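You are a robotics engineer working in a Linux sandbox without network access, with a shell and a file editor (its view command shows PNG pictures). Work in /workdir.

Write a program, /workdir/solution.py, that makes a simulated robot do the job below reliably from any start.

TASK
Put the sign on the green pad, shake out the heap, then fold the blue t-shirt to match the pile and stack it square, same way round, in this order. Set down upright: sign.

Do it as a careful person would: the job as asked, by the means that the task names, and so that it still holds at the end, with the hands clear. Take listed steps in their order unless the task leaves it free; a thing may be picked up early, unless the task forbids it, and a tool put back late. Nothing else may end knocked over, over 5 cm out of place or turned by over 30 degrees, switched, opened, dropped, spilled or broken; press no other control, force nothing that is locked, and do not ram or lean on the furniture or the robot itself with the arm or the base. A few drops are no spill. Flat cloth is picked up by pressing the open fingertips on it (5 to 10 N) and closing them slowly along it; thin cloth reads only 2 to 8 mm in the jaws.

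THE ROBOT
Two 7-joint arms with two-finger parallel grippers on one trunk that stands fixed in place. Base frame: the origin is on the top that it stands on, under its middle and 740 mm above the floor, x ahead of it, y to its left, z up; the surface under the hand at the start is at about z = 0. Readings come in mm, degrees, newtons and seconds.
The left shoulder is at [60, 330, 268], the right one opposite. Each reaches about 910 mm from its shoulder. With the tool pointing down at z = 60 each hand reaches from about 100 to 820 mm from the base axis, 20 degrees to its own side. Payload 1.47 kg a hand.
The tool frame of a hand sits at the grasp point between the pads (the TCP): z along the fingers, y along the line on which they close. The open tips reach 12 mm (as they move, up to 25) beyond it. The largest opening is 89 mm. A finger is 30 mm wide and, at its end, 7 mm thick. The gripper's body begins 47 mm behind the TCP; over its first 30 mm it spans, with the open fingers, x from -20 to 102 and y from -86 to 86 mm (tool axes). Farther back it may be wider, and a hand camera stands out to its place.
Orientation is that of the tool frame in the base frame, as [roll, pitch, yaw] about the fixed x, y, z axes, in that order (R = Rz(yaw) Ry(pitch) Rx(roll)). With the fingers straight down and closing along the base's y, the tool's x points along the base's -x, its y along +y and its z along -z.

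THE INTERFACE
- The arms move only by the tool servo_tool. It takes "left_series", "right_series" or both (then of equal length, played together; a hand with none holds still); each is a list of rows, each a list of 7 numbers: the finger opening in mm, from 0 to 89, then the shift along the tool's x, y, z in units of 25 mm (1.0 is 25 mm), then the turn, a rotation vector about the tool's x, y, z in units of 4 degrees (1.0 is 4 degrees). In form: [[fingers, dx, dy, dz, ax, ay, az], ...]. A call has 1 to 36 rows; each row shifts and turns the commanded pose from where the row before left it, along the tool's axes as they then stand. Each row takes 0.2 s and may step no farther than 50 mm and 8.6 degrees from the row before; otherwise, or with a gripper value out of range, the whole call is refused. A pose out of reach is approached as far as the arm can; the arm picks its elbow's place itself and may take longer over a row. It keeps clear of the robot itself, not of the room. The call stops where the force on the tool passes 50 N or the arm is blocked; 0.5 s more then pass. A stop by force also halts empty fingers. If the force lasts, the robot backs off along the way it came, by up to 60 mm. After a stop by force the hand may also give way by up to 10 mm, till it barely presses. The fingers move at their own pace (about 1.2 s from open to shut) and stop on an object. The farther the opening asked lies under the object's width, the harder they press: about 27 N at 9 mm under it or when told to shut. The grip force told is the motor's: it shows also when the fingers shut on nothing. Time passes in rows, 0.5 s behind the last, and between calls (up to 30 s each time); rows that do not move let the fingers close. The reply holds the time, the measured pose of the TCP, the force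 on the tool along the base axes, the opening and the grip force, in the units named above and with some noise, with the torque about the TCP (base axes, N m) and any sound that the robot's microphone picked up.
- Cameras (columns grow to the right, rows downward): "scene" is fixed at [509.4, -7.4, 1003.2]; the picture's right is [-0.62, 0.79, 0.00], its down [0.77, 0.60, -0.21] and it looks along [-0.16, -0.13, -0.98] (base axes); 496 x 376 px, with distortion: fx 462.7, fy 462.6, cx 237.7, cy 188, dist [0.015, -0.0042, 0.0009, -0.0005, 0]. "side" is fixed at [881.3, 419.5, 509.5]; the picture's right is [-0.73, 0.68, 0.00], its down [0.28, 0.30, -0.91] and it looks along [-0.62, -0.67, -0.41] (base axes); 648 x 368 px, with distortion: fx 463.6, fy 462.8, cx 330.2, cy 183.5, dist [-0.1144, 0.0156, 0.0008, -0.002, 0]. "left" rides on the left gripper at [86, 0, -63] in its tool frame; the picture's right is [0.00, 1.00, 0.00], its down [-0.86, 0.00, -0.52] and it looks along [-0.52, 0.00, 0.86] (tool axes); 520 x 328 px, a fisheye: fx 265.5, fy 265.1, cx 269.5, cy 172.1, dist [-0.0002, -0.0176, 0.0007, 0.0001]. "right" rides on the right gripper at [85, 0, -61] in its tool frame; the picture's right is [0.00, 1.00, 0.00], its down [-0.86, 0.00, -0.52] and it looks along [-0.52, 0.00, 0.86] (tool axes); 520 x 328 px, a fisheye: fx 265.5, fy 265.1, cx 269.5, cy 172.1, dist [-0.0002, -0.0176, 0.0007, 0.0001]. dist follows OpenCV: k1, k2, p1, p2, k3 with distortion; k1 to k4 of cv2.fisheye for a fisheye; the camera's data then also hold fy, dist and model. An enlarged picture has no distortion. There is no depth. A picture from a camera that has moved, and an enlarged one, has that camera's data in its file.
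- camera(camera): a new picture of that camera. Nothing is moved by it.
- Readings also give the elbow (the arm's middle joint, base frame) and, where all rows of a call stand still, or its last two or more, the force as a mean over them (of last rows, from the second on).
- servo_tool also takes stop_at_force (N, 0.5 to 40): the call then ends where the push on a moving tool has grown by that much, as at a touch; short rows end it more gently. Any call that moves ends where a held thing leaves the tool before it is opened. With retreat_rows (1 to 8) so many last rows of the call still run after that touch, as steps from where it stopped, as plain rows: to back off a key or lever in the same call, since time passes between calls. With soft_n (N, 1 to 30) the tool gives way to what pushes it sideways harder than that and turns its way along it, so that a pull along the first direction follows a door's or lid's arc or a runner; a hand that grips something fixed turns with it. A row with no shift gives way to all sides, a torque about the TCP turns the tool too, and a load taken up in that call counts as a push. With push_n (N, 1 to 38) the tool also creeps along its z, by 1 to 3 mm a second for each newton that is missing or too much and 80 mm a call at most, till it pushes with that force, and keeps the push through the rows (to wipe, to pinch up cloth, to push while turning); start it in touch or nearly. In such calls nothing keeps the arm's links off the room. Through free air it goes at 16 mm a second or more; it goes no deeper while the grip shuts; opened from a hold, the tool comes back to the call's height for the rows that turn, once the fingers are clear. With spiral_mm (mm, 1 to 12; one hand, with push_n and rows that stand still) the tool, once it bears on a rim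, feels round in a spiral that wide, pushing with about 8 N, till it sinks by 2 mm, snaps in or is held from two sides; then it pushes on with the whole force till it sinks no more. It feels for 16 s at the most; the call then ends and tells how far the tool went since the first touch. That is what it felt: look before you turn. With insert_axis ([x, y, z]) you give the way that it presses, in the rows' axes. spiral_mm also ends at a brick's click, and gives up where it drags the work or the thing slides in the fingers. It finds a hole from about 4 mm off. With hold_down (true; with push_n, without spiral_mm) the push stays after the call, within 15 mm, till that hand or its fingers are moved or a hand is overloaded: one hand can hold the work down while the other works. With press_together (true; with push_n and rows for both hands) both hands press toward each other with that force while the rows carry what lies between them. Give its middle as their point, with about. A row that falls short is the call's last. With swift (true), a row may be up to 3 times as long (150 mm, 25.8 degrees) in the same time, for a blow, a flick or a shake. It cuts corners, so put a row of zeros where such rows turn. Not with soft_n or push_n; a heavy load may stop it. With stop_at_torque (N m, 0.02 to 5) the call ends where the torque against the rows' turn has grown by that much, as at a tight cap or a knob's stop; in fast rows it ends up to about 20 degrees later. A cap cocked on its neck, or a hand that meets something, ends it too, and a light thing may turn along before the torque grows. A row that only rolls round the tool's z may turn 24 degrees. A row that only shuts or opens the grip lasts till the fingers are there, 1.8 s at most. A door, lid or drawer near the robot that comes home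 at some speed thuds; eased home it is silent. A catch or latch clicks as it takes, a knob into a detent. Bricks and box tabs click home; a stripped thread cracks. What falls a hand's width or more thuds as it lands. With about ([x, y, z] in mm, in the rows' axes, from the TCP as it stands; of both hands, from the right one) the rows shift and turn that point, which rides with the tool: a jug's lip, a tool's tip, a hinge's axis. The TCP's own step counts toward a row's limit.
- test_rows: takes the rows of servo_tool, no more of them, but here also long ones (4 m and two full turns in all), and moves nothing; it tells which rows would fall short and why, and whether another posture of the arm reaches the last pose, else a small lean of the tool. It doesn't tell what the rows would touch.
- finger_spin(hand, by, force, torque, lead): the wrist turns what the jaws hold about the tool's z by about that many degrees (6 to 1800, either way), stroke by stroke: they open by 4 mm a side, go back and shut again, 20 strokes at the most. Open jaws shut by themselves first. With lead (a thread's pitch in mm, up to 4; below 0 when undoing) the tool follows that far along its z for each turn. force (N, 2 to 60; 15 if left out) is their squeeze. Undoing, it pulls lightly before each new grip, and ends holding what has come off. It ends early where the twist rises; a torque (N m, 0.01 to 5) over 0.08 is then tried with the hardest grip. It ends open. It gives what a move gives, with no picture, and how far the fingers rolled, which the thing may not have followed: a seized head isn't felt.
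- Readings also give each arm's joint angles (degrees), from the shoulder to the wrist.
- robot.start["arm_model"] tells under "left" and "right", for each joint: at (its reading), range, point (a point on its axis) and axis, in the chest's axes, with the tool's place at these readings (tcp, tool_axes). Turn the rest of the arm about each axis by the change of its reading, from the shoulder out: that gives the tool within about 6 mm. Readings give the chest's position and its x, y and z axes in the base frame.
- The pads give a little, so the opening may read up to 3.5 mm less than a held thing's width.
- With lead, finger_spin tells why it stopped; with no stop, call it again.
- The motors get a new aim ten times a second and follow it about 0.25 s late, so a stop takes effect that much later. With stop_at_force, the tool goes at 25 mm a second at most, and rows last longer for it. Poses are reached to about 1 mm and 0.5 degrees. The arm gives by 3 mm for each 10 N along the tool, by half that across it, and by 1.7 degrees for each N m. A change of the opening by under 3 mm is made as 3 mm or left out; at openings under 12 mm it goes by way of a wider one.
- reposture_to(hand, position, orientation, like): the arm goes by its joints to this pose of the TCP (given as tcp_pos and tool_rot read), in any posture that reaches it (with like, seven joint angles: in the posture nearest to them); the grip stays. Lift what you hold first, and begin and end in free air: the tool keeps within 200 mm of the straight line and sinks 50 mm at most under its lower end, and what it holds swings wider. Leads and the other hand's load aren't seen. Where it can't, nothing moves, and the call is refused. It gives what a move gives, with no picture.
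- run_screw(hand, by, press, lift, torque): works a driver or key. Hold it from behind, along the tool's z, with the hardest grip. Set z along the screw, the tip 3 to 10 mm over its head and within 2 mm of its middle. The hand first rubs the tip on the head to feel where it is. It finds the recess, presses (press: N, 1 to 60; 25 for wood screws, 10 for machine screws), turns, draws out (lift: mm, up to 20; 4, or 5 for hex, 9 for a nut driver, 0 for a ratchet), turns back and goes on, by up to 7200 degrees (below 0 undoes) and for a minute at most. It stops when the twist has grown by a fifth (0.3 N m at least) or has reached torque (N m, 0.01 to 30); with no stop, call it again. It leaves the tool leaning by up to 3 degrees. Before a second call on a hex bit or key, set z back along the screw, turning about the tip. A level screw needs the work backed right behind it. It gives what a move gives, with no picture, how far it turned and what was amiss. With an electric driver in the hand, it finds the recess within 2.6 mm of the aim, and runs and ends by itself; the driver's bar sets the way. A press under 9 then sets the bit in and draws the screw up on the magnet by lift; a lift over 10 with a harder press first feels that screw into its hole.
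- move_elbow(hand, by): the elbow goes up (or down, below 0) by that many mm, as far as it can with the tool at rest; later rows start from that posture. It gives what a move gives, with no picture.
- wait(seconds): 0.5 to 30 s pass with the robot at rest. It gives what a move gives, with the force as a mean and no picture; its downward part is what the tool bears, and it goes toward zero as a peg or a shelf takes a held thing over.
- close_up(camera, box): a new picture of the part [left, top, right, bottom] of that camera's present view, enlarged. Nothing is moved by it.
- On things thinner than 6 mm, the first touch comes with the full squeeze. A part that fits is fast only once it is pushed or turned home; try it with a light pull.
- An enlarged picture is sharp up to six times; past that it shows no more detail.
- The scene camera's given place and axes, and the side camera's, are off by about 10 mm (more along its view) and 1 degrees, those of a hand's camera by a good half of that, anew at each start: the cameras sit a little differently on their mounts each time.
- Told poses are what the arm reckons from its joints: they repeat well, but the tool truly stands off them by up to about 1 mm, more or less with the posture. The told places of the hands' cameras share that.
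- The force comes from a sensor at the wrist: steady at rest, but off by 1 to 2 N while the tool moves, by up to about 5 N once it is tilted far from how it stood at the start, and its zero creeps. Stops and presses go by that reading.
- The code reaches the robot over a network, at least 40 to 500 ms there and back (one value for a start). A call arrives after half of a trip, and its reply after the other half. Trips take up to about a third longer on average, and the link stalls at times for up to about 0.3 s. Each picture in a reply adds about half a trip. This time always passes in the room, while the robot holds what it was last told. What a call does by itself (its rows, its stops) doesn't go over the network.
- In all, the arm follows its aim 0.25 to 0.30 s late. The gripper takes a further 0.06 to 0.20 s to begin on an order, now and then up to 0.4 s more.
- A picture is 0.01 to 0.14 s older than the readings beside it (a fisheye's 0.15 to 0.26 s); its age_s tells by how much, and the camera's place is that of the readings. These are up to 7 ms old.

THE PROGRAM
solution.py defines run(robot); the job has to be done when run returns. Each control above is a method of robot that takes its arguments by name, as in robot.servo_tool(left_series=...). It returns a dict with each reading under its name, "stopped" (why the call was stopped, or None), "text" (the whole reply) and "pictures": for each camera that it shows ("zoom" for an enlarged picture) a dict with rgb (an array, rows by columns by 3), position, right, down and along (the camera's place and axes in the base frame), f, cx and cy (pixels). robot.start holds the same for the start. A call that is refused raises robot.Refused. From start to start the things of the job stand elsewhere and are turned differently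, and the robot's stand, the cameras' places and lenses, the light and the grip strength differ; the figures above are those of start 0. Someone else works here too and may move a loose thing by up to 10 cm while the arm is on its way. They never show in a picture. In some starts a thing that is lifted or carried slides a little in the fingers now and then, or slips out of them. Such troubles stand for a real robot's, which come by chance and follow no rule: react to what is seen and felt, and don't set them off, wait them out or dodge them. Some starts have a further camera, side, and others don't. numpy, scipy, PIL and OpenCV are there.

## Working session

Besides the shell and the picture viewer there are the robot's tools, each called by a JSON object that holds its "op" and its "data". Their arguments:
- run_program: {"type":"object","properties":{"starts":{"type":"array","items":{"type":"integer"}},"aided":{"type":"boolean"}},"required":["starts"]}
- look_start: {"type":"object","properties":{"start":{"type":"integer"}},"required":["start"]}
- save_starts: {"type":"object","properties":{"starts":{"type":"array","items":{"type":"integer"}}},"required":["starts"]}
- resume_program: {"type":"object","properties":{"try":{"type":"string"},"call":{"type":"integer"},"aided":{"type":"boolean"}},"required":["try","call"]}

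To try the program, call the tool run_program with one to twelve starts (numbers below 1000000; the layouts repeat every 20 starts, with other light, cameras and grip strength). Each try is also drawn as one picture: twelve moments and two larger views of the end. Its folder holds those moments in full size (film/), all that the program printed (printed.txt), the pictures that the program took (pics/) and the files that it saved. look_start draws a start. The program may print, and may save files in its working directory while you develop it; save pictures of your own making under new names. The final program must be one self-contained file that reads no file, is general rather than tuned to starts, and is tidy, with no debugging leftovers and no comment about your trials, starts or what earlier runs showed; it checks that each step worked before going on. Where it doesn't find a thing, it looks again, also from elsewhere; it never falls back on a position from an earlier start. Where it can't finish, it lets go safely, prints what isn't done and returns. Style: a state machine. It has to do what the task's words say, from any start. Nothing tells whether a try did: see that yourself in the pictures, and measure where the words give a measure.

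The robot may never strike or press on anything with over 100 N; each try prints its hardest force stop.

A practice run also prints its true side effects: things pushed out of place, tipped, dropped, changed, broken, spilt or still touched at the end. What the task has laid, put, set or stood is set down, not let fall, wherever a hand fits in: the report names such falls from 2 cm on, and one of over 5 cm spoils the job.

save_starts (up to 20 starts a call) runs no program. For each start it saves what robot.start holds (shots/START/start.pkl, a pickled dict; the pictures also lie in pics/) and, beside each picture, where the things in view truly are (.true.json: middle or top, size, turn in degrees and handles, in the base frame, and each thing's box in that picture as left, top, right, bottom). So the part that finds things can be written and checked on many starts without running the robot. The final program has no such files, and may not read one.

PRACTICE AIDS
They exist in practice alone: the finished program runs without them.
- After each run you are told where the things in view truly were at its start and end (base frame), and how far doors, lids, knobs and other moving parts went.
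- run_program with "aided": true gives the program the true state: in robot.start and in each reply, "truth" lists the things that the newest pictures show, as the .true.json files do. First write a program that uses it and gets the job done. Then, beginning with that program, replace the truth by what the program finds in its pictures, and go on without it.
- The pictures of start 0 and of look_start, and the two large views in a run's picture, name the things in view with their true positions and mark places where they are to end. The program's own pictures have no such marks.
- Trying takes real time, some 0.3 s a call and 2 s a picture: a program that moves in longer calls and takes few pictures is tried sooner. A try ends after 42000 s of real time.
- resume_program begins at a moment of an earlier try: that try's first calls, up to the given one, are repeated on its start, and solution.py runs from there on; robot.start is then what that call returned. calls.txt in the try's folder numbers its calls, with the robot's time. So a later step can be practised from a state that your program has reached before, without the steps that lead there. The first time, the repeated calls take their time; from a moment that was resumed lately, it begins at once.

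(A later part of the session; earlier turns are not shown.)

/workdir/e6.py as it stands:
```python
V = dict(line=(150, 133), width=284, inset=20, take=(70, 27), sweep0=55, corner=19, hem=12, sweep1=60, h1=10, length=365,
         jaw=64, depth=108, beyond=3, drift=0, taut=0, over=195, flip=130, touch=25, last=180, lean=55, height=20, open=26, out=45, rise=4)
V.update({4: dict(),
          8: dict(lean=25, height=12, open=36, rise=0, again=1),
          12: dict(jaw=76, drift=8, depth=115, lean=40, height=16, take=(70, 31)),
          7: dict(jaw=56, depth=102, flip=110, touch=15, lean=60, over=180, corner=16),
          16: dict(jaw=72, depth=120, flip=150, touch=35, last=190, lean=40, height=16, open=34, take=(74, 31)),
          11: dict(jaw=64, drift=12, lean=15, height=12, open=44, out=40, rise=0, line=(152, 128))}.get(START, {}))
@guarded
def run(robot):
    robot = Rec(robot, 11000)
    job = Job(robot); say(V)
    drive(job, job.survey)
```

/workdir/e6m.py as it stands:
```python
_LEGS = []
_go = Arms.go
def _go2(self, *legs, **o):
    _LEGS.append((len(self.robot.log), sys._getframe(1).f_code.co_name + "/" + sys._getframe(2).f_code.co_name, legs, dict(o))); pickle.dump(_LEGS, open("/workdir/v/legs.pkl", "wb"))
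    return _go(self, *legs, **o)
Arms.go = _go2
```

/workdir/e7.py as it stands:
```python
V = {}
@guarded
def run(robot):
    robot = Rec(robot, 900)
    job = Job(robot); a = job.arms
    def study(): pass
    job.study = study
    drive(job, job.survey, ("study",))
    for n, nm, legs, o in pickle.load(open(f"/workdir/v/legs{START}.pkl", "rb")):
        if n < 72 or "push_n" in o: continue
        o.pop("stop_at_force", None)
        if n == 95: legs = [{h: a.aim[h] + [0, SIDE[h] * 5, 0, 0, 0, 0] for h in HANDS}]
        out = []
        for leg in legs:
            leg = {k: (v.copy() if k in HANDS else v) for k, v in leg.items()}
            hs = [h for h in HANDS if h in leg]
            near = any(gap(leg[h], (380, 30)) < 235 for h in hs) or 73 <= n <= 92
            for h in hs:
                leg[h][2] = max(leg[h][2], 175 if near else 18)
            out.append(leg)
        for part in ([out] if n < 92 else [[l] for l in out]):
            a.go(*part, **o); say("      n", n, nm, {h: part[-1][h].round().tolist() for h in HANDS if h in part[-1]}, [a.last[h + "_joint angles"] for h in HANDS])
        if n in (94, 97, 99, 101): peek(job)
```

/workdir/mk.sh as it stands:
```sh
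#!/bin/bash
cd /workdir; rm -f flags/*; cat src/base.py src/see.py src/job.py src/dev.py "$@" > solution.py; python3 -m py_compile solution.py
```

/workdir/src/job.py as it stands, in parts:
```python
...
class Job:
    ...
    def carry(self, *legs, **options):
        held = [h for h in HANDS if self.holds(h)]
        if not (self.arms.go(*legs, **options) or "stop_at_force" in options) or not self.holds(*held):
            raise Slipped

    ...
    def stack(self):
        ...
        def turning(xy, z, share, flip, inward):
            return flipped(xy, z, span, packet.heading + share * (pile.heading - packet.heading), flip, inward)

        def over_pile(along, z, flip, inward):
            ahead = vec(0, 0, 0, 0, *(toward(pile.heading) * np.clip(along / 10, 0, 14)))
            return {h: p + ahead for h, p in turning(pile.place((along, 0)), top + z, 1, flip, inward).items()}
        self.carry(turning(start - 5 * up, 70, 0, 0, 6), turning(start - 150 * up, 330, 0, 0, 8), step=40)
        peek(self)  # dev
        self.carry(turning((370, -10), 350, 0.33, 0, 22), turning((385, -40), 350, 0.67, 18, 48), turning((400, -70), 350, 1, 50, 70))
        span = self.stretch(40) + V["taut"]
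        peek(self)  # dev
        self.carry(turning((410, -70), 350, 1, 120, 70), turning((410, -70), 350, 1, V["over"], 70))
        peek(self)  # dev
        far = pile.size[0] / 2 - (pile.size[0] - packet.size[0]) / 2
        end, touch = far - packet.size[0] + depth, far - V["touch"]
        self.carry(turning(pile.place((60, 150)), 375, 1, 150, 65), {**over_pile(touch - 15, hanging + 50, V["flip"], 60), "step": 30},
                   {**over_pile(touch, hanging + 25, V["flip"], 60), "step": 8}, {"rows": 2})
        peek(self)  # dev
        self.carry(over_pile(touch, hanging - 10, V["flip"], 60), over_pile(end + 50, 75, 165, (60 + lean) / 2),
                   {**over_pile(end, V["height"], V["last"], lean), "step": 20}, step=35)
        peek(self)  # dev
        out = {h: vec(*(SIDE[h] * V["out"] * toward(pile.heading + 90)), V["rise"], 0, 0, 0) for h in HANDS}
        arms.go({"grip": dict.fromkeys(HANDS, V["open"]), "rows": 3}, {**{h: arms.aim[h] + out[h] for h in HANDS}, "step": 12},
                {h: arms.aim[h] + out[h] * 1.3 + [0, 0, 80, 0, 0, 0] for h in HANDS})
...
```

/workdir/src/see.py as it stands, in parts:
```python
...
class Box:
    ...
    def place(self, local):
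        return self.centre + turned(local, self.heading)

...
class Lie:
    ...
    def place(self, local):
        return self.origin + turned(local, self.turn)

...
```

```bash
cd /workdir; sed -n '/n 87/,$p' runs/017_start11/log.txt | cut -c1-260; for s in 4 8 12 7 16; do grep -c reach runs/017_start$s/log.txt; done; grep -h reach runs/017_start*/log.txt | cut -c1-300
```

```text
      n 87 look_from/look_at_pile {} [[-9.0, -29.7, 12.2, 93.8, 9.0, 100.4, -9.1], [-11.0, -35.1, -0.1, 119.7, 0.6, 71.6, -1.2]]
 #45 run real 243 t=75.9  | l [245, 180, 175, 90, 0, 0] F[-0.1, -0.2, -0.1] w63.6 | r [468, 179, 177, -89, 0, 0] F[0.4, 0.2, -0.1] w64.0
      n 89 pinch/stack {'left': [245.0, 178.0, 175.0, 91.0, 0.0, -0.0], 'right': [470.0, 180.0, 175.0, -89.0, 0.0, 0.0]} [[-23.8, -74.5, 46.3, 155.8, 44.0, 91.9, 83.9], [26.1, 46.1, 43.7, 65.0, -30.2, 79.5, 154.8]]
 #46 run real 246 t=77.0  | l [258, 175, 175, 90, 6, 0] F[-0.2, 0.0, -0.1] w63.6 | r [456, 174, 177, -89, -6, 0] F[0.1, 0.0, 0.4] w64.0
      n 92 carry/stack {'left': [257.0, 173.0, 175.0, 91.0, 6.0, 0.0], 'right': [458.0, 175.0, 175.0, -89.0, -6.0, -0.0]} [[-21.4, -79.0, 47.4, 157.8, 46.6, 88.3, 85.1], [25.6, 48.1, 44.6, 61.5, -26.3, 84.0, 152.9]]
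 #47 run real 251 t=79.0  | l [258, 29, 331, 90, 8, 0] F[-0.1, -0.1, 0.2] w63.6 | r [457, 28, 331, -89, -8, 0] F[0.3, -0.2, 0.3] w64.0
      n 92 carry/stack {'left': [258.0, 28.0, 330.0, 91.0, 8.0, 0.0], 'right': [459.0, 30.0, 330.0, -89.0, -8.0, -0.0]} [[-31.5, -66.0, 47.7, 118.2, 44.2, 102.8, 102.6], [3.1, 25.9, 51.8, 70.4, -13.6, 97.4, 140.9]]
 #48 run real 255 t=80.8  | l [283, 40, 350, 60, 19, -11] F[0.0, -0.3, 0.0] w63.6 | r [456, -61, 351, -119, -19, 11] F[0.4, 0.5, 0.5] w64.0
      n 94 carry/stack {'left': [282.0, 39.0, 350.0, 61.0, 19.0, -11.0], 'right': [458.0, -59.0, 350.0, -119.0, -19.0, 11.0]} [[-20.9, -68.4, 40.4, 129.9, 46.1, 87.2, 72.0], [-16.2, 17.1, 49.7, 78.6, 6.9, 100.2, 153.3]]
 #49 run real 259 t=82.9  | l [335, 48, 350, 12, 24, -41] F[-0.1, -0.3, 0.2] w63.6 | r [434, -129, 350, -132, -24, 42] F[0.1, 0.5, 0.3] w64.0
      n 94 carry/stack {'left': [335.0, 47.0, 350.0, 12.0, 24.0, -42.0], 'right': [435.0, -127.0, 350.0, -132.0, -24.0, 42.0]} [[-4.3, -61.7, 27.0, 151.1, 65.1, 60.9, 8.2], [-37.8, 0.5, 39.8, 102.7, 41.8, 100.8, 133.1]]
 #50 run real 268 t=85.3  | l [401, 31, 351, -50, 0, -70] F[-0.1, -0.4, -0.1] w63.6 | r [400, -173, 350, -130, 0, 70] F[0.2, 0.8, 0.7] w64.0
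      n 94 carry/stack {'left': [400.0, 31.0, 350.0, -50.0, -0.0, -70.0], 'right': [400.0, -171.0, 350.0, -130.0, 0.0, 70.0]} [[3.8, -22.7, 6.1, 139.5, 77.7, 74.0, -73.7], [-45.1, -22.5, 23.3, 136.0, 69.1, 104.6, 96.2]]
   #51 truth [[279, 32, 9], [382, 67, 1], [288, -62, 8], [299, 109, 1]] neck [480, 11, 4] top 131.0 open 0.12
 #52 run real 275 t=86.8  | l [400, 36, 350, -50, 0, -70] F[0.0, -0.7, -0.1] w63.6 | r [399, -178, 350, -130, 0, 70] F[-0.4, 0.3, 0.5] w64.0
      n 95 carry/stretch {'left': [400.0, 36.0, 350.0, -50.0, -0.0, -70.0], 'right': [400.0, -176.0, 350.0, -130.0, 0.0, 70.0]} [[3.5, -23.1, 5.7, 139.9, 77.3, 74.6, -73.6], [-45.4, -22.2, 22.8, 135.8, 68.4, 105.0, 96.0]]
 #53 run real 281 t=89.3  | l [410, 50, 350, -120, 0, -70] F[0.0, -0.3, -0.2] w63.6 | r [409, -191, 350, -60, 0, 70] F[0.0, 0.2, 0.2] w64.0
      n 97 carry/stack {'left': [410.0, 49.0, 350.0, -120.0, -0.0, -70.0], 'right': [410.0, -189.0, 350.0, -60.0, 0.0, 70.0]} [[5.9, -21.2, 1.1, 138.4, 75.2, 75.2, -144.3], [-42.4, -18.3, 19.4, 133.2, 66.3, 103.8, 25.6]]
 #54 run real 290 t=92.4  | l [410, 49, 350, -195, 0, -70] F[-0.1, -0.2, -0.3] w63.6 | r [410, -191, 350, 15, 0, 70] F[-0.4, -0.1, 0.6] w64.0
      n 97 carry/stack {'left': [410.0, 49.0, 350.0, -195.0, -0.0, -70.0], 'right': [410.0, -189.0, 350.0, 15.0, 0.0, 70.0]} [[91.2, -63.8, -63.1, 145.0, 9.2, 31.7, -175.3], [-37.1, -18.0, 14.8, 133.7, 65.8, 102.2, -48.8]]
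   #55 truth [[279, 32, 9], [382, 67, 1], [288, -62, 8], [299, 109, 1]] neck [480, 11, 4] top 131.0 open 0.12
 #56 run real 302 t=95.5  | l [453, -154, 374, -150, -1, -65] F[0.0, -0.2, 0.1] w63.6 | r [453, -394, 374, -30, 0, 65] F[-0.2, 0.5, 0.5] w64.0
      n 99 carry/stack {'left': [453.0, -155.0, 375.0, -150.0, -0.0, -65.0], 'right': [453.0, -393.0, 375.0, -30.0, 0.0, 65.0]} [[136.1, -37.5, -81.2, 117.6, 23.1, 20.9, -129.3], [-45.9, 7.8, 5.0, 98.6, 49.4, 116.8, -5.7]]
 #57 run real 313 t=98.8  left hand out of reach, approached as far as the arm can: row 6 (row 6: joint 1 at its end (1 is at the shoulder); short by 17.0 mm and 2.0 degrees) | l [528, -289, 362, -132, 13, -60] F[-0.1, 0.0, -0.2] w63.6 | r [537, -545, 361, -50
      n 99 carry/stack {'left': [536.0, -305.0, 363.0, -130.0, 14.0, -60.0], 'right': [536.0, -543.0, 363.0, -50.0, 14.0, 60.0]} [[175.4, -62.4, -95.4, 83.5, -59.9, 26.7, -56.2], [-49.8, 32.6, 1.0, 64.7, 52.5, 117.0, 10.8]]
 #58 run real 316 t=99.9  left hand out of reach, approached as far as the arm can: row 1 (row 1: joint 1 at its end (1 is at the shoulder); short by 6.0 mm and 0.0 degrees) | l [529, -289, 361, -132, 13, -60] F[0.2, -0.3, -0.3] w63.6 | r [539, -544, 356, -50,
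      n 99 carry/stack {'left': [551.0, -305.0, 338.0, -130.0, 14.0, -60.0], 'right': [551.0, -543.0, 338.0, -50.0, 14.0, 60.0]} [[175.4, -67.2, -90.7, 82.5, -67.4, 30.7, -53.7], [-49.6, 32.5, 0.9, 65.8, 52.5, 116.0, 10.5]]
Traceback (most recent call last):
  File "solution.py", line 1114, in run
    try: f(robot)
         ~^^^^^^^
  File "solution.py", line 1160, in run
    a.go(*part, **o); say("      n", n, nm, {h: part[-1][h].round().tolist() for h in HANDS if h in part[-1]}, [a.last[h + "_joint angles"] for h in HANDS])
    ~~~~^^^^^^^^^^^^
  File "solution.py", line 148, in go
    for k in range(0, len(next(iter(tracks.values()))), 36):
                          ~~~~^^^^^^^^^^^^^^^^^^^^^^^
StopIteration

0
0
0
1
0
 #57 run real 313 t=98.8  left hand out of reach, approached as far as the arm can: row 6 (row 6: joint 1 at its end (1 is at the shoulder); short by 17.0 mm and 2.0 degrees) | l [528, -289, 362, -132, 13, -60] F[-0.1, 0.0, -0.2] w63.6 | r [537, -545, 361, -50, 14, 60] F[-0.4, 0.4, 0.4] w64.0
 #58 run real 316 t=99.9  left hand out of reach, approached as far as the arm can: row 1 (row 1: joint 1 at its end (1 is at the shoulder); short by 6.0 mm and 0.0 degrees) | l [529, -289, 361, -132, 13, -60] F[0.2, -0.3, -0.3] w63.6 | r [539, -544, 356, -50, 14, 60] F[-0.4, 0.8, 0.4] w64.0
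 #58 run real 317 t=97.7  left hand out of reach, approached as far as the arm can: row 3 (row 3: joint 1 at its end (1 is at the shoulder); short by 4.0 mm and 0.0 degrees) | l [542, -286, 352, -110, 14, -60] F[0.8, 0.6, -4.3] w56.0 | r [545, -553, 352, -70, 14, 60] F[0.0, 0.0, 0.0] w56.0
```

```bash
cd /workdir; python3 - <<'E'
s=open('src/job.py').read()
def rep(a,b):
    global s
    assert s.count(a)==1,(s.count(a),a); s=s.replace(a,b)
rep('''        self.carry(turning((410, -70), 350, 1, 120, 70), turning((410, -70), 350, 1, V["over"], 70))
''','''        self.carry(turning((400, -170), 365, 1, 110, 70), turning(pile.place((-50, 20)), 380, 1, V["over"], 62))
''')
rep('''        self.carry(turning(pile.place((60, 150)), 375, 1, 150, 65), {**over_pile(touch - 15''','''        self.carry({**over_pile(touch - 15''')
open('src/job.py','w').write(s)
E
sed -i 's/over=195/over=180/; s/lean=60, over=180/lean=60, over=120/; s/rise=0, again=1/rise=0, again=1, over=140/' e6.py
sed -i 's/\[\[l\] for l in out\]/[[l] for l in out if any(h in l for h in HANDS)]/; s/if n < 72 or/if n < 84 or/' e7.py
./mk.sh e6.py e6m.py; for s in 4 8 12 7 16 11; do python3 mock.py $s >/dev/null; grep -c reach /tmp/m/start$s/log.txt; cp v/legs.pkl v/legs$s.pkl; done; ./mk.sh e7.py
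```

```text
0
0
0
0
0
0
```

{"op": "run_program", "data": {"starts": [4,16,11], "aided": true}}

```text
start 4: the program ran to its end; ended at 88 s after 61 calls; force stops 0; side effects: none; picture: runs/018_start4/film.png
truly, at the start (base frame, mm): sign middle [597.0, -136.0, 20.0], turned 98.0 degrees; green pad top [585.0, -336.0, 6.0], turned 91.0 degrees; blue tour t-shirt middle [386.0, 15.0, 41.0], its own corners (two of the hem, then the upper outer ends) [[481.0, 28.0, 9.0], [378.0, -7.0, 1.0], [472.0, 122.0, 8.0], [461.0, -49.0, 1.0]], the middle of its top edge [280.0, 49.0, 4.0], 12% lying open; folded tour t-shirt middle [376.0, -417.0, 35.0], turned 92.0 degrees; folded tour t-shirt middle [370.0, -411.0, 15.0], turned 90.0 degrees; shirt board middle [411.0, -411.0, 3.0], turned 91.0 degrees; patch plug middle [352.0, -616.0, 11.0], turned 90.0 degrees; patch plug middle [352.0, -656.0, 11.0], turned 90.0 degrees; patch plug middle [352.0, -688.0, 11.0], turned 90.0 degrees; patch lead middle [253.0, -637.0, 7.0]
truly, at the end (base frame, mm): sign middle [593.0, -334.0, 26.0], turned 90.0 degrees; green pad top [585.0, -336.0, 6.0], turned 91.0 degrees; blue tour t-shirt middle [386.0, 15.0, 41.0], its own corners (two of the hem, then the upper outer ends) [[481.0, 28.0, 9.0], [378.0, -7.0, 1.0], [472.0, 122.0, 8.0], [461.0, -49.0, 1.0]], the middle of its top edge [280.0, 49.0, 4.0], 12% lying open; folded tour t-shirt middle [376.0, -417.0, 35.0], turned 92.0 degrees; folded tour t-shirt middle [370.0, -411.0, 15.0], turned 90.0 degrees; shirt board middle [411.0, -411.0, 3.0], turned 91.0 degrees; patch plug middle [352.0, -616.0, 11.0], turned 90.0 degrees; patch plug middle [352.0, -656.0, 11.0], turned 90.0 degrees
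truly, parts that move: brown shipping carton back bottom flap turns from 90 (shut) to 0 (open) degrees: 0 at the start, 0 to 0 on the way, 0 at the end

start 16: the program ran to its end; ended at 100 s after 61 calls; force stops 0; side effects: none; picture: runs/018_start16/film.png
truly, at the start (base frame, mm): sign middle [590.0, -192.0, 20.0], turned 89.0 degrees; green pad top [585.0, -348.0, 6.0], turned 90.0 degrees; blue tour t-shirt middle [374.0, 45.0, 41.0], its own corners (two of the hem, then the upper outer ends) [[279.0, 32.0, 9.0], [382.0, 67.0, 1.0], [288.0, -62.0, 8.0], [299.0, 109.0, 1.0]], the middle of its top edge [480.0, 11.0, 4.0], 12% lying open; folded tour t-shirt middle [375.0, -426.0, 35.0], turned 91.0 degrees; folded tour t-shirt middle [369.0, -418.0, 15.0], turned 89.0 degrees; shirt board middle [410.0, -420.0, 3.0], turned 90.0 degrees
truly, at the end (base frame, mm): sign middle [591.0, -347.0, 26.0], turned 90.0 degrees; green pad top [585.0, -348.0, 6.0], turned 90.0 degrees; blue tour t-shirt middle [374.0, 45.0, 41.0], its own corners (two of the hem, then the upper outer ends) [[279.0, 32.0, 9.0], [382.0, 67.0, 1.0], [288.0, -62.0, 8.0], [299.0, 109.0, 1.0]], the middle of its top edge [480.0, 11.0, 4.0], 12% lying open; folded tour t-shirt middle [375.0, -426.0, 35.0], turned 91.0 degrees; folded tour t-shirt middle [369.0, -418.0, 15.0], turned 89.0 degrees; shirt board middle [410.0, -420.0, 3.0], turned 90.0 degrees; patch plug middle [352.0, -616.0, 11.0], turned 90.0 degrees; patch plug middle [352.0, -656.0, 11.0], turned 90.0 degrees

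start 11: the program ran to its end; ended at 89 s after 61 calls; force stops 0; side effects: none; picture: runs/018_start11/film.png
truly, at the start (base frame, mm): sign middle [574.0, -188.0, 20.0], turned 86.0 degrees; green pad top [604.0, -352.0, 6.0], turned 89.0 degrees; blue tour t-shirt middle [374.0, 45.0, 41.0], its own corners (two of the hem, then the upper outer ends) [[279.0, 32.0, 9.0], [382.0, 67.0, 1.0], [288.0, -62.0, 8.0], [299.0, 109.0, 1.0]], the middle of its top edge [480.0, 11.0, 4.0], 12% lying open; folded tour t-shirt middle [392.0, -425.0, 35.0], turned 90.0 degrees; folded tour t-shirt middle [386.0, -416.0, 15.0], turned 87.0 degrees; shirt board middle [427.0, -420.0, 3.0], turned 89.0 degrees
truly, at the end (base frame, mm): sign middle [614.0, -351.0, 26.0], turned 90.0 degrees; green pad top [604.0, -352.0, 6.0], turned 89.0 degrees; blue tour t-shirt middle [374.0, 45.0, 41.0], its own corners (two of the hem, then the upper outer ends) [[279.0, 32.0, 9.0], [382.0, 67.0, 1.0], [288.0, -62.0, 8.0], [299.0, 109.0, 1.0]], the middle of its top edge [480.0, 11.0, 4.0], 12% lying open; folded tour t-shirt middle [392.0, -425.0, 35.0], turned 90.0 degrees; folded tour t-shirt middle [386.0, -416.0, 15.0], turned 87.0 degrees; shirt board middle [427.0, -420.0, 3.0], turned 89.0 degrees; patch plug middle [352.0, -616.0, 11.0], turned 90.0 degrees; patch plug middle [352.0, -656.0, 11.0], turned 90.0 degrees
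```

```bash
cd /workdir; for s in 4 16 11; do echo start $s; sed -n '/n 95/,$p' runs/018_start$s/log.txt | grep "  n \|reach\|Error\|stop" | sed 's/\.0\b//g; s/carry.stack//' | cut -c1-230; done
```

```text
start 4
      n 95 carry/stretch {'left': [397, 47, 350, -48, 2, -70], 'right': [403, -187, 350, -128, -2, 70]} [[47, -31, -30.5, 143.4, 65.4, 55.9, -67.6], [-124.7, 44, 121.8, 138, 36.6, 68.3, 119.1]]
      n 97  {'left': [396, -40, 365, -108, 2, -70], 'right': [404, -300, 365, -68, -2, 70]} [[58.9, -24.1, -27.4, 137.3, 74, 46.3, -126.4], [-118.7, 61.1, 110.6, 126.4, 14.9, 79, 71.6]]
      n 97  {'left': [323, -268, 380, -178, 2, -62], 'right': [331, -529, 380, 2, -2, 62]} [[71.7, 0.3, -8.6, 112.5, 72.5, 23.6, -173.6], [-111.5, 82.7, 116.2, 89.9, -11.2, 117.9, 16.2]]
      n 99  {'left': [517, -283, 363, -128, 16, -60], 'right': [525, -544, 363, -48, 12, 60]} [[65, 23.3, -18.8, 86.9, 73.3, 29.2, -130.9], [-90.3, 69.2, 97.3, 69.6, -9.3, 101.2, 46.4]]
      n 99  {'left': [532, -283, 338, -128, 16, -60], 'right': [540, -543, 338, -48, 12, 60]} [[62.4, 26.2, -17.3, 85.8, 77.3, 29.4, -135.6], [-88.7, 71.5, 96.3, 70, -11.6, 99.3, 45.3]]
      n 101  {'left': [532, -283, 303, -128, 16, -60], 'right': [540, -543, 303, -48, 12, 60]} [[60.8, 27.7, -14.7, 87.4, 83, 27.8, -142.4], [-90.7, 73.4, 94.3, 74.6, -12.7, 96.2, 42.8]]
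      n 101  {'left': [348, -288, 121, -163, 2, -57], 'right': [356, -549, 121, -13, -2, 57]} [[8.5, 50.5, 56.8, 120.4, -6.7, -17.2, -120.3], [-117.2, 88.8, 90.4, 103, -32.3, 103.2, 6.7]]
      n 101  {'left': [298, -289, 66, -178, 2, -55], 'right': [306, -550, 66, 2, -2, 55]} [[20.7, 50.3, 45.9, 122.9, -9.7, -25.8, -127.8], [-126.2, 94.9, 88.2, 109.9, -41.7, 104.5, -10.6]]
      n 103 stack/drive {'left': [297, -244, 70, -178, 2, -55], 'right': [307, -595, 70, 2, -2, 55]} [[12.3, 47.6, 49.5, 132, -12, -28.4, -128.5], [-121.7, 93.5, 89.1, 99.2, -41.2, 109.2, -14.5]]
      n 103 stack/drive {'left': [297, -231, 151, -178, 2, -55], 'right': [307, -608, 151, 2, -2, 55]} [[-1, 35.7, 62.5, 136.6, -13.5, -19.5, -120.7], [-119.4, 87.8, 95.7, 94.2, -33.6, 114.6, -11.2]]
      n 104 check_stack/drive {'left': [330, -100, 300, -120, 0, -0]} [[-55.8, -17.5, 102.9, 93.9, 17.5, 82.2, -74.8], [-119.4, 87.8, 95.6, 94.1, -33.6, 114.7, -11.2]]
      n 105 look_from/check_stack {'left': [330, 200, 400, -20, 0, 0], 'right': [370, -422, 500, -16, 17, -5]} [[-35.7, -42.5, 33.8, 110.8, 23.1, 105.3, -23.4], [-131.2, 45.1, 153.5, 100.6, -31.4, 104.7, 31.2]]
      n 109 look_from/check_stack {'right': [369, -118, 175, 0, 6, -73]} [[-35.7, -42.5, 33.7, 110.9, 23.1, 105.3, -23.4], [-96.5, -36.3, 152.3, 99.2, -28.1, 107.4, 58.2]]
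      n 111 look_from/check_stack {'right': [485, -406, 330, -10, 24, -4]} [[-35.6, -42.5, 33.7, 110.9, 23.1, 105.3, -23.4], [-111.2, 58.8, 132.3, 127.4, -56, 80.5, 42.5]]
start 16
      n 95 carry/stretch {'left': [399, 43, 350, -50, 1, -70], 'right': [401, -183, 350, -130, -1, 70]} [[-4.2, -24.2, 10.9, 140.5, 78.6, 77.8, -74.3], [-36.3, -19.7, 14.6, 135, 66, 102.5, 96.5]]
      n 97  {'left': [399, -44, 365, -110, 1, -70], 'right': [401, -296, 365, -70, -1, 70]} [[3.4, -20.4, 18.9, 135.1, 85.9, 65.4, -129.8], [-38, -8.9, 1.5, 122.4, 54.7, 112.8, 32.3]]
      n 97  {'left': [325, -281, 380, -180, 0, -62], 'right': [327, -533, 380, 0, -0, 62]} [[18, 4, 46.6, 109.8, 67.5, 22.1, -171.3], [-51.6, 14.6, -12.5, 85, 35.7, 135.7, -52.8]]
      n 99  {'left': [508, -300, 350, -150, 14, -60], 'right': [510, -552, 350, -30, 13, 60]} [[27.3, 27.1, 31.8, 88.7, 44.5, 15.3, -138.7], [-46.6, 30.6, -7.4, 69, 53, 120, -14.3]]
      n 99  {'left': [523, -300, 325, -150, 14, -60], 'right': [525, -552, 325, -30, 14, 60]} [[25.6, 30.9, 33.9, 87.7, 45.6, 13.5, -143], [-45.7, 32.5, -7.1, 69.9, 53, 116.9, -15.9]]
      n 101  {'left': [523, -300, 290, -150, 14, -60], 'right': [525, -552, 290, -30, 14, 60]} [[22.9, 34.1, 38.4, 89.5, 48.4, 9.4, -149.1], [-44.9, 33, -7.3, 74.3, 51.6, 113.4, -19.8]]
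      n 101  {'left': [362, -301, 121, -165, 0, -50], 'right': [364, -553, 121, -15, -0, 50]} [[20.1, 41.8, 50.7, 110.4, 34.6, -3.9, -149.9], [-44.2, 24.2, -12.3, 107.2, 29.2, 94.9, -52.7]]
      n 101  {'left': [312, -302, 62, -190, 0, -40], 'right': [314, -553, 62, 10, -0, 40]} [[37.5, 39.2, 33.6, 111.9, 22.7, -2, -154.7], [-45.5, 17.5, -11.6, 123.5, 24.1, 76.5, -81.4]]
      n 103 stack/drive {'left': [312, -257, 66, -190, 0, -40], 'right': [314, -598, 66, 10, -0, 40]} [[26.1, 35.9, 42.4, 121.6, 21.8, -5.1, -157], [-48, 23.3, -12.6, 114, 23, 81, -83]]
      n 103 stack/drive {'left': [311, -243, 148, -190, 0, -40], 'right': [314, -612, 148, 10, -0, 40]} [[18.2, 22.5, 49, 124.1, 23.2, 5.2, -152.8], [-48.7, 17.9, -13.6, 107.1, 20.7, 92.8, -79.6]]
      n 104 check_stack/drive {'left': [330, -100, 300, -120, 0, -0]} [[31.7, 6.4, 28.1, 94.4, -3.1, 79.7, -59.9], [-48.7, 18, -13.6, 107, 20.7, 92.9, -79.6]]
      n 105 look_from/check_stack {'left': [330, 200, 400, -20, 0, 0], 'right': [367, -431, 500, -18, 17, -6]} [[6.6, -31.8, 12.2, 112.7, 6.4, 98.4, -2], [-43.1, -35.5, 11.8, 102.7, 11.2, 95.1, -11.7]]
      n 109 look_from/check_stack {'right': [373, -127, 175, 0, 5, -73]} [[6.6, -31.8, 12.2, 112.7, 6.4, 98.4, -2.1], [38.5, 35.6, 25.7, 97.2, -43.6, 121.1, 74]]
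      n 111 look_from/check_stack {'right': [484, -417, 330, -12, 24, -5]} [[6.6, -31.8, 12.2, 112.7, 6.4, 98.3, -2], [15.1, -31.9, -21.6, 131.6, -16.3, 55.1, 12.6]]
start 11
      n 95 carry/stretch {'left': [400, 36, 350, -50, -0, -70], 'right': [400, -176, 350, -130, 0, 70]} [[53.9, -29.9, -34.9, 141.6, 64.3, 54.1, -67.3], [-25.1, -20.4, 6.2, 136.4, 65.3, 98.5, 98.1]]
      n 97  {'left': [400, -51, 365, -110, -0, -70], 'right': [400, -289, 365, -70, 0, 70]} [[66.2, -22.2, -33.1, 134.7, 72.8, 45.5, -126.1], [-26.9, -10.6, -7.8, 124.2, 54.4, 110.5, 33.8]]
      n 97  {'left': [343, -285, 380, -180, -0, -62], 'right': [343, -523, 380, 0, 0, 62]} [[79.4, 5.8, -19.8, 106, 72.9, 28.9, -174.1], [-41.3, 14, -22.4, 86.6, 38.6, 134.8, -52.6]]
      n 99  {'left': [536, -305, 363, -130, 14, -60], 'right': [536, -543, 363, -50, 14, 60]} [[67.8, 31.4, -27, 77, 76.9, 35.8, -129.7], [-38.1, 33, -17.9, 64.9, 60.5, 121.7, 7.9]]
      n 99  {'left': [551, -305, 338, -130, 14, -60], 'right': [551, -543, 338, -50, 14, 60]} [[65.3, 34.3, -25.3, 75.8, 79.6, 35.8, -133], [-37.4, 35.3, -17.5, 65.2, 60.4, 119.2, 6.3]]
      n 101  {'left': [551, -305, 303, -130, 14, -60], 'right': [551, -543, 303, -50, 14, 60]} [[65.7, 35.9, -25.3, 78.1, 85.3, 34.8, -139.1], [-36.4, 35.7, -17.7, 69.8, 58.9, 116.1, 2.2]]
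      n 101  {'left': [368, -305, 121, -165, -0, -38], 'right': [368, -543, 121, -15, 0, 38]} [[81.4, 34.6, -23.7, 97.4, 66.8, 29.9, -153.6], [-29.2, 13.6, -22.6, 118.2, 27.4, 82.5, -49.6]]
      n 101  {'left': [318, -305, 58, -180, -0, -15], 'right': [318, -543, 58, 0, 0, 15]} [[91, 46.4, -32.9, 85.4, 41.3, 45.5, -137.9], [-24.7, -2.3, -21.2, 145.1, 12.8, 48.6, -55.5]]
      n 103 stack/drive {'left': [318, -265, 58, -180, -0, -15], 'right': [318, -583, 58, 0, 0, 15]} [[93.6, 40.2, -34.5, 96.4, 42.9, 41.5, -142.5], [-26.8, 3.5, -23.3, 138.7, 14.2, 50.8, -60.5]]
      n 103 stack/drive {'left': [318, -253, 138, -180, -0, -15], 'right': [318, -595, 138, 0, 0, 15]} [[95.9, 31.1, -38.3, 96.8, 34.3, 48.6, -137], [-27.3, -4.8, -24, 132.1, 8.3, 64.2, -55.5]]
      n 104 check_stack/drive {'left': [330, -100, 300, -120, 0, -0]} [[117, 12, -66, 94.3, 11.1, 80.4, -70], [-27.3, -4.6, -24, 132, 8.4, 64.3, -55.6]]
      n 105 look_from/check_stack {'left': [330, 200, 400, -20, 0, 0], 'right': [368, -423, 500, -17, 19, -6]} [[83.3, -41.5, -32.2, 111.7, -21.6, 103.9, 32.9], [-26.2, -37, 4.6, 105.7, 4.5, 91.7, -4.5]]
      n 109 look_from/check_stack {'right': [393, -124, 175, 0, 5, -73]} [[83.3, -41, -32.2, 111.2, -21.4, 104.2, 32.5], [-72.6, -62.7, 111.8, 97.8, -4.7, 98.7, 30.7]]
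      n 111 look_from/check_stack {'right': [501, -416, 330, -11, 24, -5]} [[83.2, -41.1, -32.1, 111.3, -21.4, 104.2, 32.5], [-34.2, -28.1, 19, 129.9, 13.3, 53.3, -10.1]]
```

```bash
cd /workdir; sed -i 's/over=180, flip=130/over=172, flip=130/' e6.py; cat e6.py | head -9; ./mk.sh e6.py
```

```text
V = dict(line=(150, 133), width=284, inset=20, take=(70, 27), sweep0=55, corner=19, hem=12, sweep1=60, h1=10, length=365,
         jaw=64, depth=108, beyond=3, drift=0, taut=0, over=172, flip=130, touch=25, last=180, lean=55, height=20, open=26, out=45, rise=4)
V.update({4: dict(),
          8: dict(lean=25, height=12, open=36, rise=0, again=1, over=140),
          12: dict(jaw=76, drift=8, depth=115, lean=40, height=16, take=(70, 31)),
          7: dict(jaw=56, depth=102, flip=110, touch=15, lean=60, over=120, corner=16),
          16: dict(jaw=72, depth=120, flip=150, touch=35, last=190, lean=40, height=16, open=34, take=(74, 31)),
          11: dict(jaw=64, drift=12, lean=15, height=12, open=44, out=40, rise=0, line=(152, 128))}.get(START, {}))
@guarded
```

{"op": "run_program", "data": {"starts": [4,8,12,7,16,11], "aided": true}}

```text
start 4: the program ran to its end; ended at 234 s after 94 calls; force stops 0; side effects: bt shirt is still touched; picture: runs/019_start4/film.png
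truly, at the start (base frame, mm): sign middle [597.0, -136.0, 20.0], turned 98.0 degrees; green pad top [585.0, -336.0, 6.0], turned 91.0 degrees; blue tour t-shirt middle [386.0, 15.0, 41.0], its own corners (two of the hem, then the upper outer ends) [[481.0, 28.0, 9.0], [378.0, -7.0, 1.0], [472.0, 122.0, 8.0], [461.0, -49.0, 1.0]], the middle of its top edge [280.0, 49.0, 4.0], 12% lying open; folded tour t-shirt middle [376.0, -417.0, 35.0], turned 92.0 degrees; folded tour t-shirt middle [370.0, -411.0, 15.0], turned 90.0 degrees; shirt board middle [411.0, -411.0, 3.0], turned 91.0 degrees; patch plug middle [352.0, -616.0, 11.0], turned 90.0 degrees; patch plug middle [352.0, -656.0, 11.0], turned 90.0 degrees; patch plug middle [352.0, -688.0, 11.0], turned 90.0 degrees; patch lead middle [253.0, -637.0, 7.0]
truly, at the end (base frame, mm): sign middle [592.0, -334.0, 26.0], turned 90.0 degrees; green pad top [585.0, -336.0, 6.0], turned 91.0 degrees; blue tour t-shirt middle [424.0, 45.0, 607.0], its own corners (two of the hem, then the upper outer ends) [[329.0, 43.0, 481.0], [527.0, 58.0, 242.0], [352.0, -40.0, 350.0], [435.0, 63.0, 1009.0]], the middle of its top edge [399.0, 82.0, 646.0], 9% lying open; folded tour t-shirt middle [376.0, -417.0, 35.0], turned 92.0 degrees; folded tour t-shirt middle [370.0, -411.0, 15.0], turned 90.0 degrees; shirt board middle [411.0, -411.0, 3.0], turned 91.0 degrees
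truly, parts that move: brown shipping carton back bottom flap turns from 90 (shut) to 0 (open) degrees: 0 at the start, 0 to 0 on the way, 0 at the end; brown shipping carton back wall turns from 90 (shut) to 0 (open) degrees: 178 at the start, 178 to 178 on the way, 178 at the end; brown shipping carton left wall turns from 90 (shut) to 0 (open) degrees: 2 at the start, 2 to 2 on the way, 2 at the end; brown shipping carton front bottom flap turns from 90 (shut) to 0 (open) degrees: 0 at the start, 0 to 0 on the way, 0 at the end; brown shipping carton left bottom flap turns from 90 (shut) to 0 (open) degrees: 0 at the start, 0 to 0 on the way, 0 at the end
timeout

start 8: the program ran to its end; ended at 231 s after 95 calls; force stops 0; side effects: bt shirt is still touched; picture: runs/019_start8/film.png
truly, at the start (base frame, mm): sign middle [564.0, -157.0, 20.0], turned 75.0 degrees; green pad top [597.0, -350.0, 6.0], turned 87.0 degrees; blue tour t-shirt middle [386.0, 15.0, 41.0], its own corners (two of the hem, then the upper outer ends) [[481.0, 28.0, 9.0], [378.0, -7.0, 1.0], [472.0, 122.0, 8.0], [461.0, -49.0, 1.0]], the middle of its top edge [280.0, 50.0, 4.0], 12% lying open; folded tour t-shirt middle [384.0, -418.0, 35.0], turned 89.0 degrees; folded tour t-shirt middle [378.0, -408.0, 15.0], turned 86.0 degrees; shirt board middle [419.0, -414.0, 3.0], turned 87.0 degrees; patch plug middle [352.0, -616.0, 11.0], turned 90.0 degrees; patch plug middle [352.0, -656.0, 11.0], turned 90.0 degrees; patch plug middle [352.0, -688.0, 11.0], turned 90.0 degrees; patch lead middle [253.0, -636.0, 7.0]; patch plug middle [352.0, -728.0, 11.0], turned 90.0 degrees
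truly, at the end (base frame, mm): sign middle [606.0, -350.0, 26.0], turned 88.0 degrees; green pad top [597.0, -350.0, 6.0], turned 87.0 degrees; blue tour t-shirt middle [526.0, 146.0, 5.0], its own corners (two of the hem, then the upper outer ends) [[471.0, 61.0, 2.0], [620.0, -248.0, 15.0], [205.0, 19.0, 5.0], [670.0, 501.0, -46.0]], the middle of its top edge [358.0, 360.0, 2.0], 67% lying open; shirt board middle [419.0, -414.0, 3.0], turned 87.0 degrees; folded tour t-shirt middle [378.0, -408.0, 15.0], turned 86.0 degrees; folded tour t-shirt middle [384.0, -418.0, 35.0], turned 89.0 degrees
truly, parts that move: brown shipping carton back bottom flap turns from 90 (shut) to 0 (open) degrees: 0 at the start, 0 to 0 on the way, 0 at the end; brown shipping carton front bottom flap turns from 90 (shut) to 0 (open) degrees: 0 at the start, 0 to 0 on the way, 0 at the end; brown shipping carton left bottom flap turns from 90 (shut) to 0 (open) degrees: 0 at the start, 0 to 0 on the way, 0 at the end
timeout

start 12: the program ran to its end; ended at 247 s after 93 calls; force stops 0; side effects: bt shirt is still touched; picture: runs/019_start12/film.png
truly, at the start (base frame, mm): sign middle [595.0, -184.0, 20.0], turned 99.0 degrees; green pad top [597.0, -335.0, 6.0], turned 92.0 degrees; blue tour t-shirt middle [386.0, 15.0, 41.0], its own corners (two of the hem, then the upper outer ends) [[481.0, 28.0, 9.0], [378.0, -7.0, 1.0], [472.0, 122.0, 8.0], [461.0, -49.0, 1.0]], the middle of its top edge [280.0, 50.0, 4.0], 12% lying open; folded tour t-shirt middle [390.0, -420.0, 35.0], turned 93.0 degrees; folded tour t-shirt middle [385.0, -415.0, 15.0], turned 91.0 degrees; shirt board middle [425.0, -413.0, 3.0], turned 92.0 degrees
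truly, at the end (base frame, mm): sign middle [606.0, -333.0, 26.0], turned 93.0 degrees; green pad top [597.0, -335.0, 6.0], turned 92.0 degrees; blue tour t-shirt middle [508.0, 135.0, 8.0], its own corners (two of the hem, then the upper outer ends) [[438.0, 48.0, 3.0], [616.0, -241.0, 26.0], [203.0, -17.0, 5.0], [615.0, 520.0, 24.0]], the middle of its top edge [343.0, 333.0, 4.0], 64% lying open; shirt board middle [425.0, -413.0, 3.0], turned 92.0 degrees; folded tour t-shirt middle [385.0, -415.0, 15.0], turned 91.0 degrees; folded tour t-shirt middle [390.0, -420.0, 35.0], turned 93.0 degrees
truly, parts that move: brown shipping carton back wall turns from 90 (shut) to 0 (open) degrees: 178 at the start, 178 to 178 on the way, 178 at the end; brown shipping carton left wall turns from 90 (shut) to 0 (open) degrees: 2 at the start, 2 to 2 on the way, 2 at the end
timeout

start 7: the program ran to its end; ended at 228 s after 112 calls; force stops 0; side effects: none; picture: runs/019_start7/film.png
truly, at the start (base frame, mm): sign middle [600.0, -174.0, 20.0], turned 115.0 degrees; green pad top [590.0, -345.0, 6.0], turned 89.0 degrees; blue tour t-shirt middle [374.0, 45.0, 41.0], its own corners (two of the hem, then the upper outer ends) [[279.0, 32.0, 9.0], [382.0, 67.0, 1.0], [288.0, -62.0, 8.0], [299.0, 109.0, 1.0]], the middle of its top edge [480.0, 11.0, 4.0], 12% lying open; folded tour t-shirt middle [380.0, -420.0, 35.0], turned 91.0 degrees; folded tour t-shirt middle [374.0, -412.0, 15.0], turned 88.0 degrees; shirt board middle [414.0, -415.0, 3.0], turned 89.0 degrees; patch plug middle [352.0, -616.0, 11.0], turned 90.0 degrees
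truly, at the end (base frame, mm): sign middle [598.0, -345.0, 26.0], turned 90.0 degrees; green pad top [590.0, -345.0, 6.0], turned 89.0 degrees; blue tour t-shirt middle [549.0, -448.0, 66.0], its own corners (two of the hem, then the upper outer ends) [[529.0, -503.0, 98.0], [492.0, -470.0, 85.0], [549.0, -462.0, 73.0], [534.0, -539.0, 103.0]], the middle of its top edge [597.0, -400.0, 83.0], 14% lying open; folded tour t-shirt middle [380.0, -420.0, 35.0], turned 91.0 degrees; folded tour t-shirt middle [374.0, -412.0, 15.0], turned 88.0 degrees; shirt board middle [414.0, -415.0, 3.0], turned 89.0 degrees; patch plug middle [352.0, -616.0, 11.0], turned 90.0 degrees; patch plug middle [352.0, -656.0, 11.0], turned 90.0 degrees

start 16: the program ran to its end; ended at 233 s after 112 calls; force stops 0; side effects: none; picture: runs/019_start16/film.png
truly, at the start (base frame, mm): sign middle [590.0, -192.0, 20.0], turned 89.0 degrees; green pad top [585.0, -348.0, 6.0], turned 90.0 degrees; blue tour t-shirt middle [374.0, 45.0, 41.0], its own corners (two of the hem, then the upper outer ends) [[279.0, 32.0, 9.0], [382.0, 67.0, 1.0], [288.0, -62.0, 8.0], [299.0, 109.0, 1.0]], the middle of its top edge [480.0, 11.0, 4.0], 12% lying open; folded tour t-shirt middle [375.0, -426.0, 35.0], turned 91.0 degrees; folded tour t-shirt middle [369.0, -418.0, 15.0], turned 89.0 degrees; shirt board middle [410.0, -420.0, 3.0], turned 90.0 degrees
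truly, at the end (base frame, mm): sign middle [592.0, -347.0, 26.0], turned 90.0 degrees; green pad top [585.0, -348.0, 6.0], turned 90.0 degrees; blue tour t-shirt middle [490.0, -348.0, 73.0], its own corners (two of the hem, then the upper outer ends) [[509.0, -396.0, 135.0], [556.0, -349.0, 99.0], [485.0, -386.0, 94.0], [481.0, -438.0, 115.0]], the middle of its top edge [542.0, -370.0, 55.0], 15% lying open; folded tour t-shirt middle [375.0, -426.0, 35.0], turned 91.0 degrees; folded tour t-shirt middle [369.0, -418.0, 15.0], turned 89.0 degrees; shirt board middle [410.0, -420.0, 3.0], turned 90.0 degrees; patch plug middle [352.0, -616.0, 11.0], turned 90.0 degrees; patch plug middle [352.0, -656.0, 11.0], turned 90.0 degrees
truly, parts that move: brown shipping carton back wall turns from 90 (shut) to 0 (open) degrees: 178 at the start, 178 to 178 on the way, 178 at the end; brown shipping carton back bottom flap turns from 90 (shut) to 0 (open) degrees: 0 at the start, 0 to 0 on the way, 0 at the end; brown shipping carton left wall turns from 90 (shut) to 0 (open) degrees: 2 at the start, 2 to 2 on the way, 2 at the end; brown shipping carton front bottom flap turns from 90 (shut) to 0 (open) degrees: 0 at the start, 0 to 0 on the way, 0 at the end; brown shipping carton left bottom flap turns from 90 (shut) to 0 (open) degrees: 0 at the start, 0 to 0 on the way, 0 at the end

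start 11: the program ran to its end; ended at 238 s after 92 calls; force stops 0; side effects: bt shirt is still touched; picture: runs/019_start11/film.png
truly, at the start (base frame, mm): sign middle [574.0, -188.0, 20.0], turned 86.0 degrees; green pad top [604.0, -352.0, 6.0], turned 89.0 degrees; blue tour t-shirt middle [374.0, 45.0, 41.0], its own corners (two of the hem, then the upper outer ends) [[279.0, 32.0, 9.0], [382.0, 67.0, 1.0], [288.0, -62.0, 8.0], [299.0, 109.0, 1.0]], the middle of its top edge [480.0, 11.0, 4.0], 12% lying open; folded tour t-shirt middle [392.0, -425.0, 35.0], turned 90.0 degrees; folded tour t-shirt middle [386.0, -416.0, 15.0], turned 87.0 degrees; shirt board middle [427.0, -420.0, 3.0], turned 89.0 degrees
truly, at the end (base frame, mm): sign middle [613.0, -351.0, 26.0], turned 90.0 degrees; green pad top [604.0, -352.0, 6.0], turned 89.0 degrees; blue tour t-shirt middle [448.0, 112.0, 539.0], its own corners (two of the hem, then the upper outer ends) [[442.0, 42.0, 382.0], [442.0, -292.0, 671.0], [429.0, -57.0, 255.0], [448.0, 521.0, 677.0]], the middle of its top edge [438.0, 307.0, 367.0], 14% lying open
truly, parts that move: brown shipping carton front bottom flap turns from 90 (shut) to 0 (open) degrees: 0 at the start, 0 to 0 on the way, 0 at the end
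timeout
```

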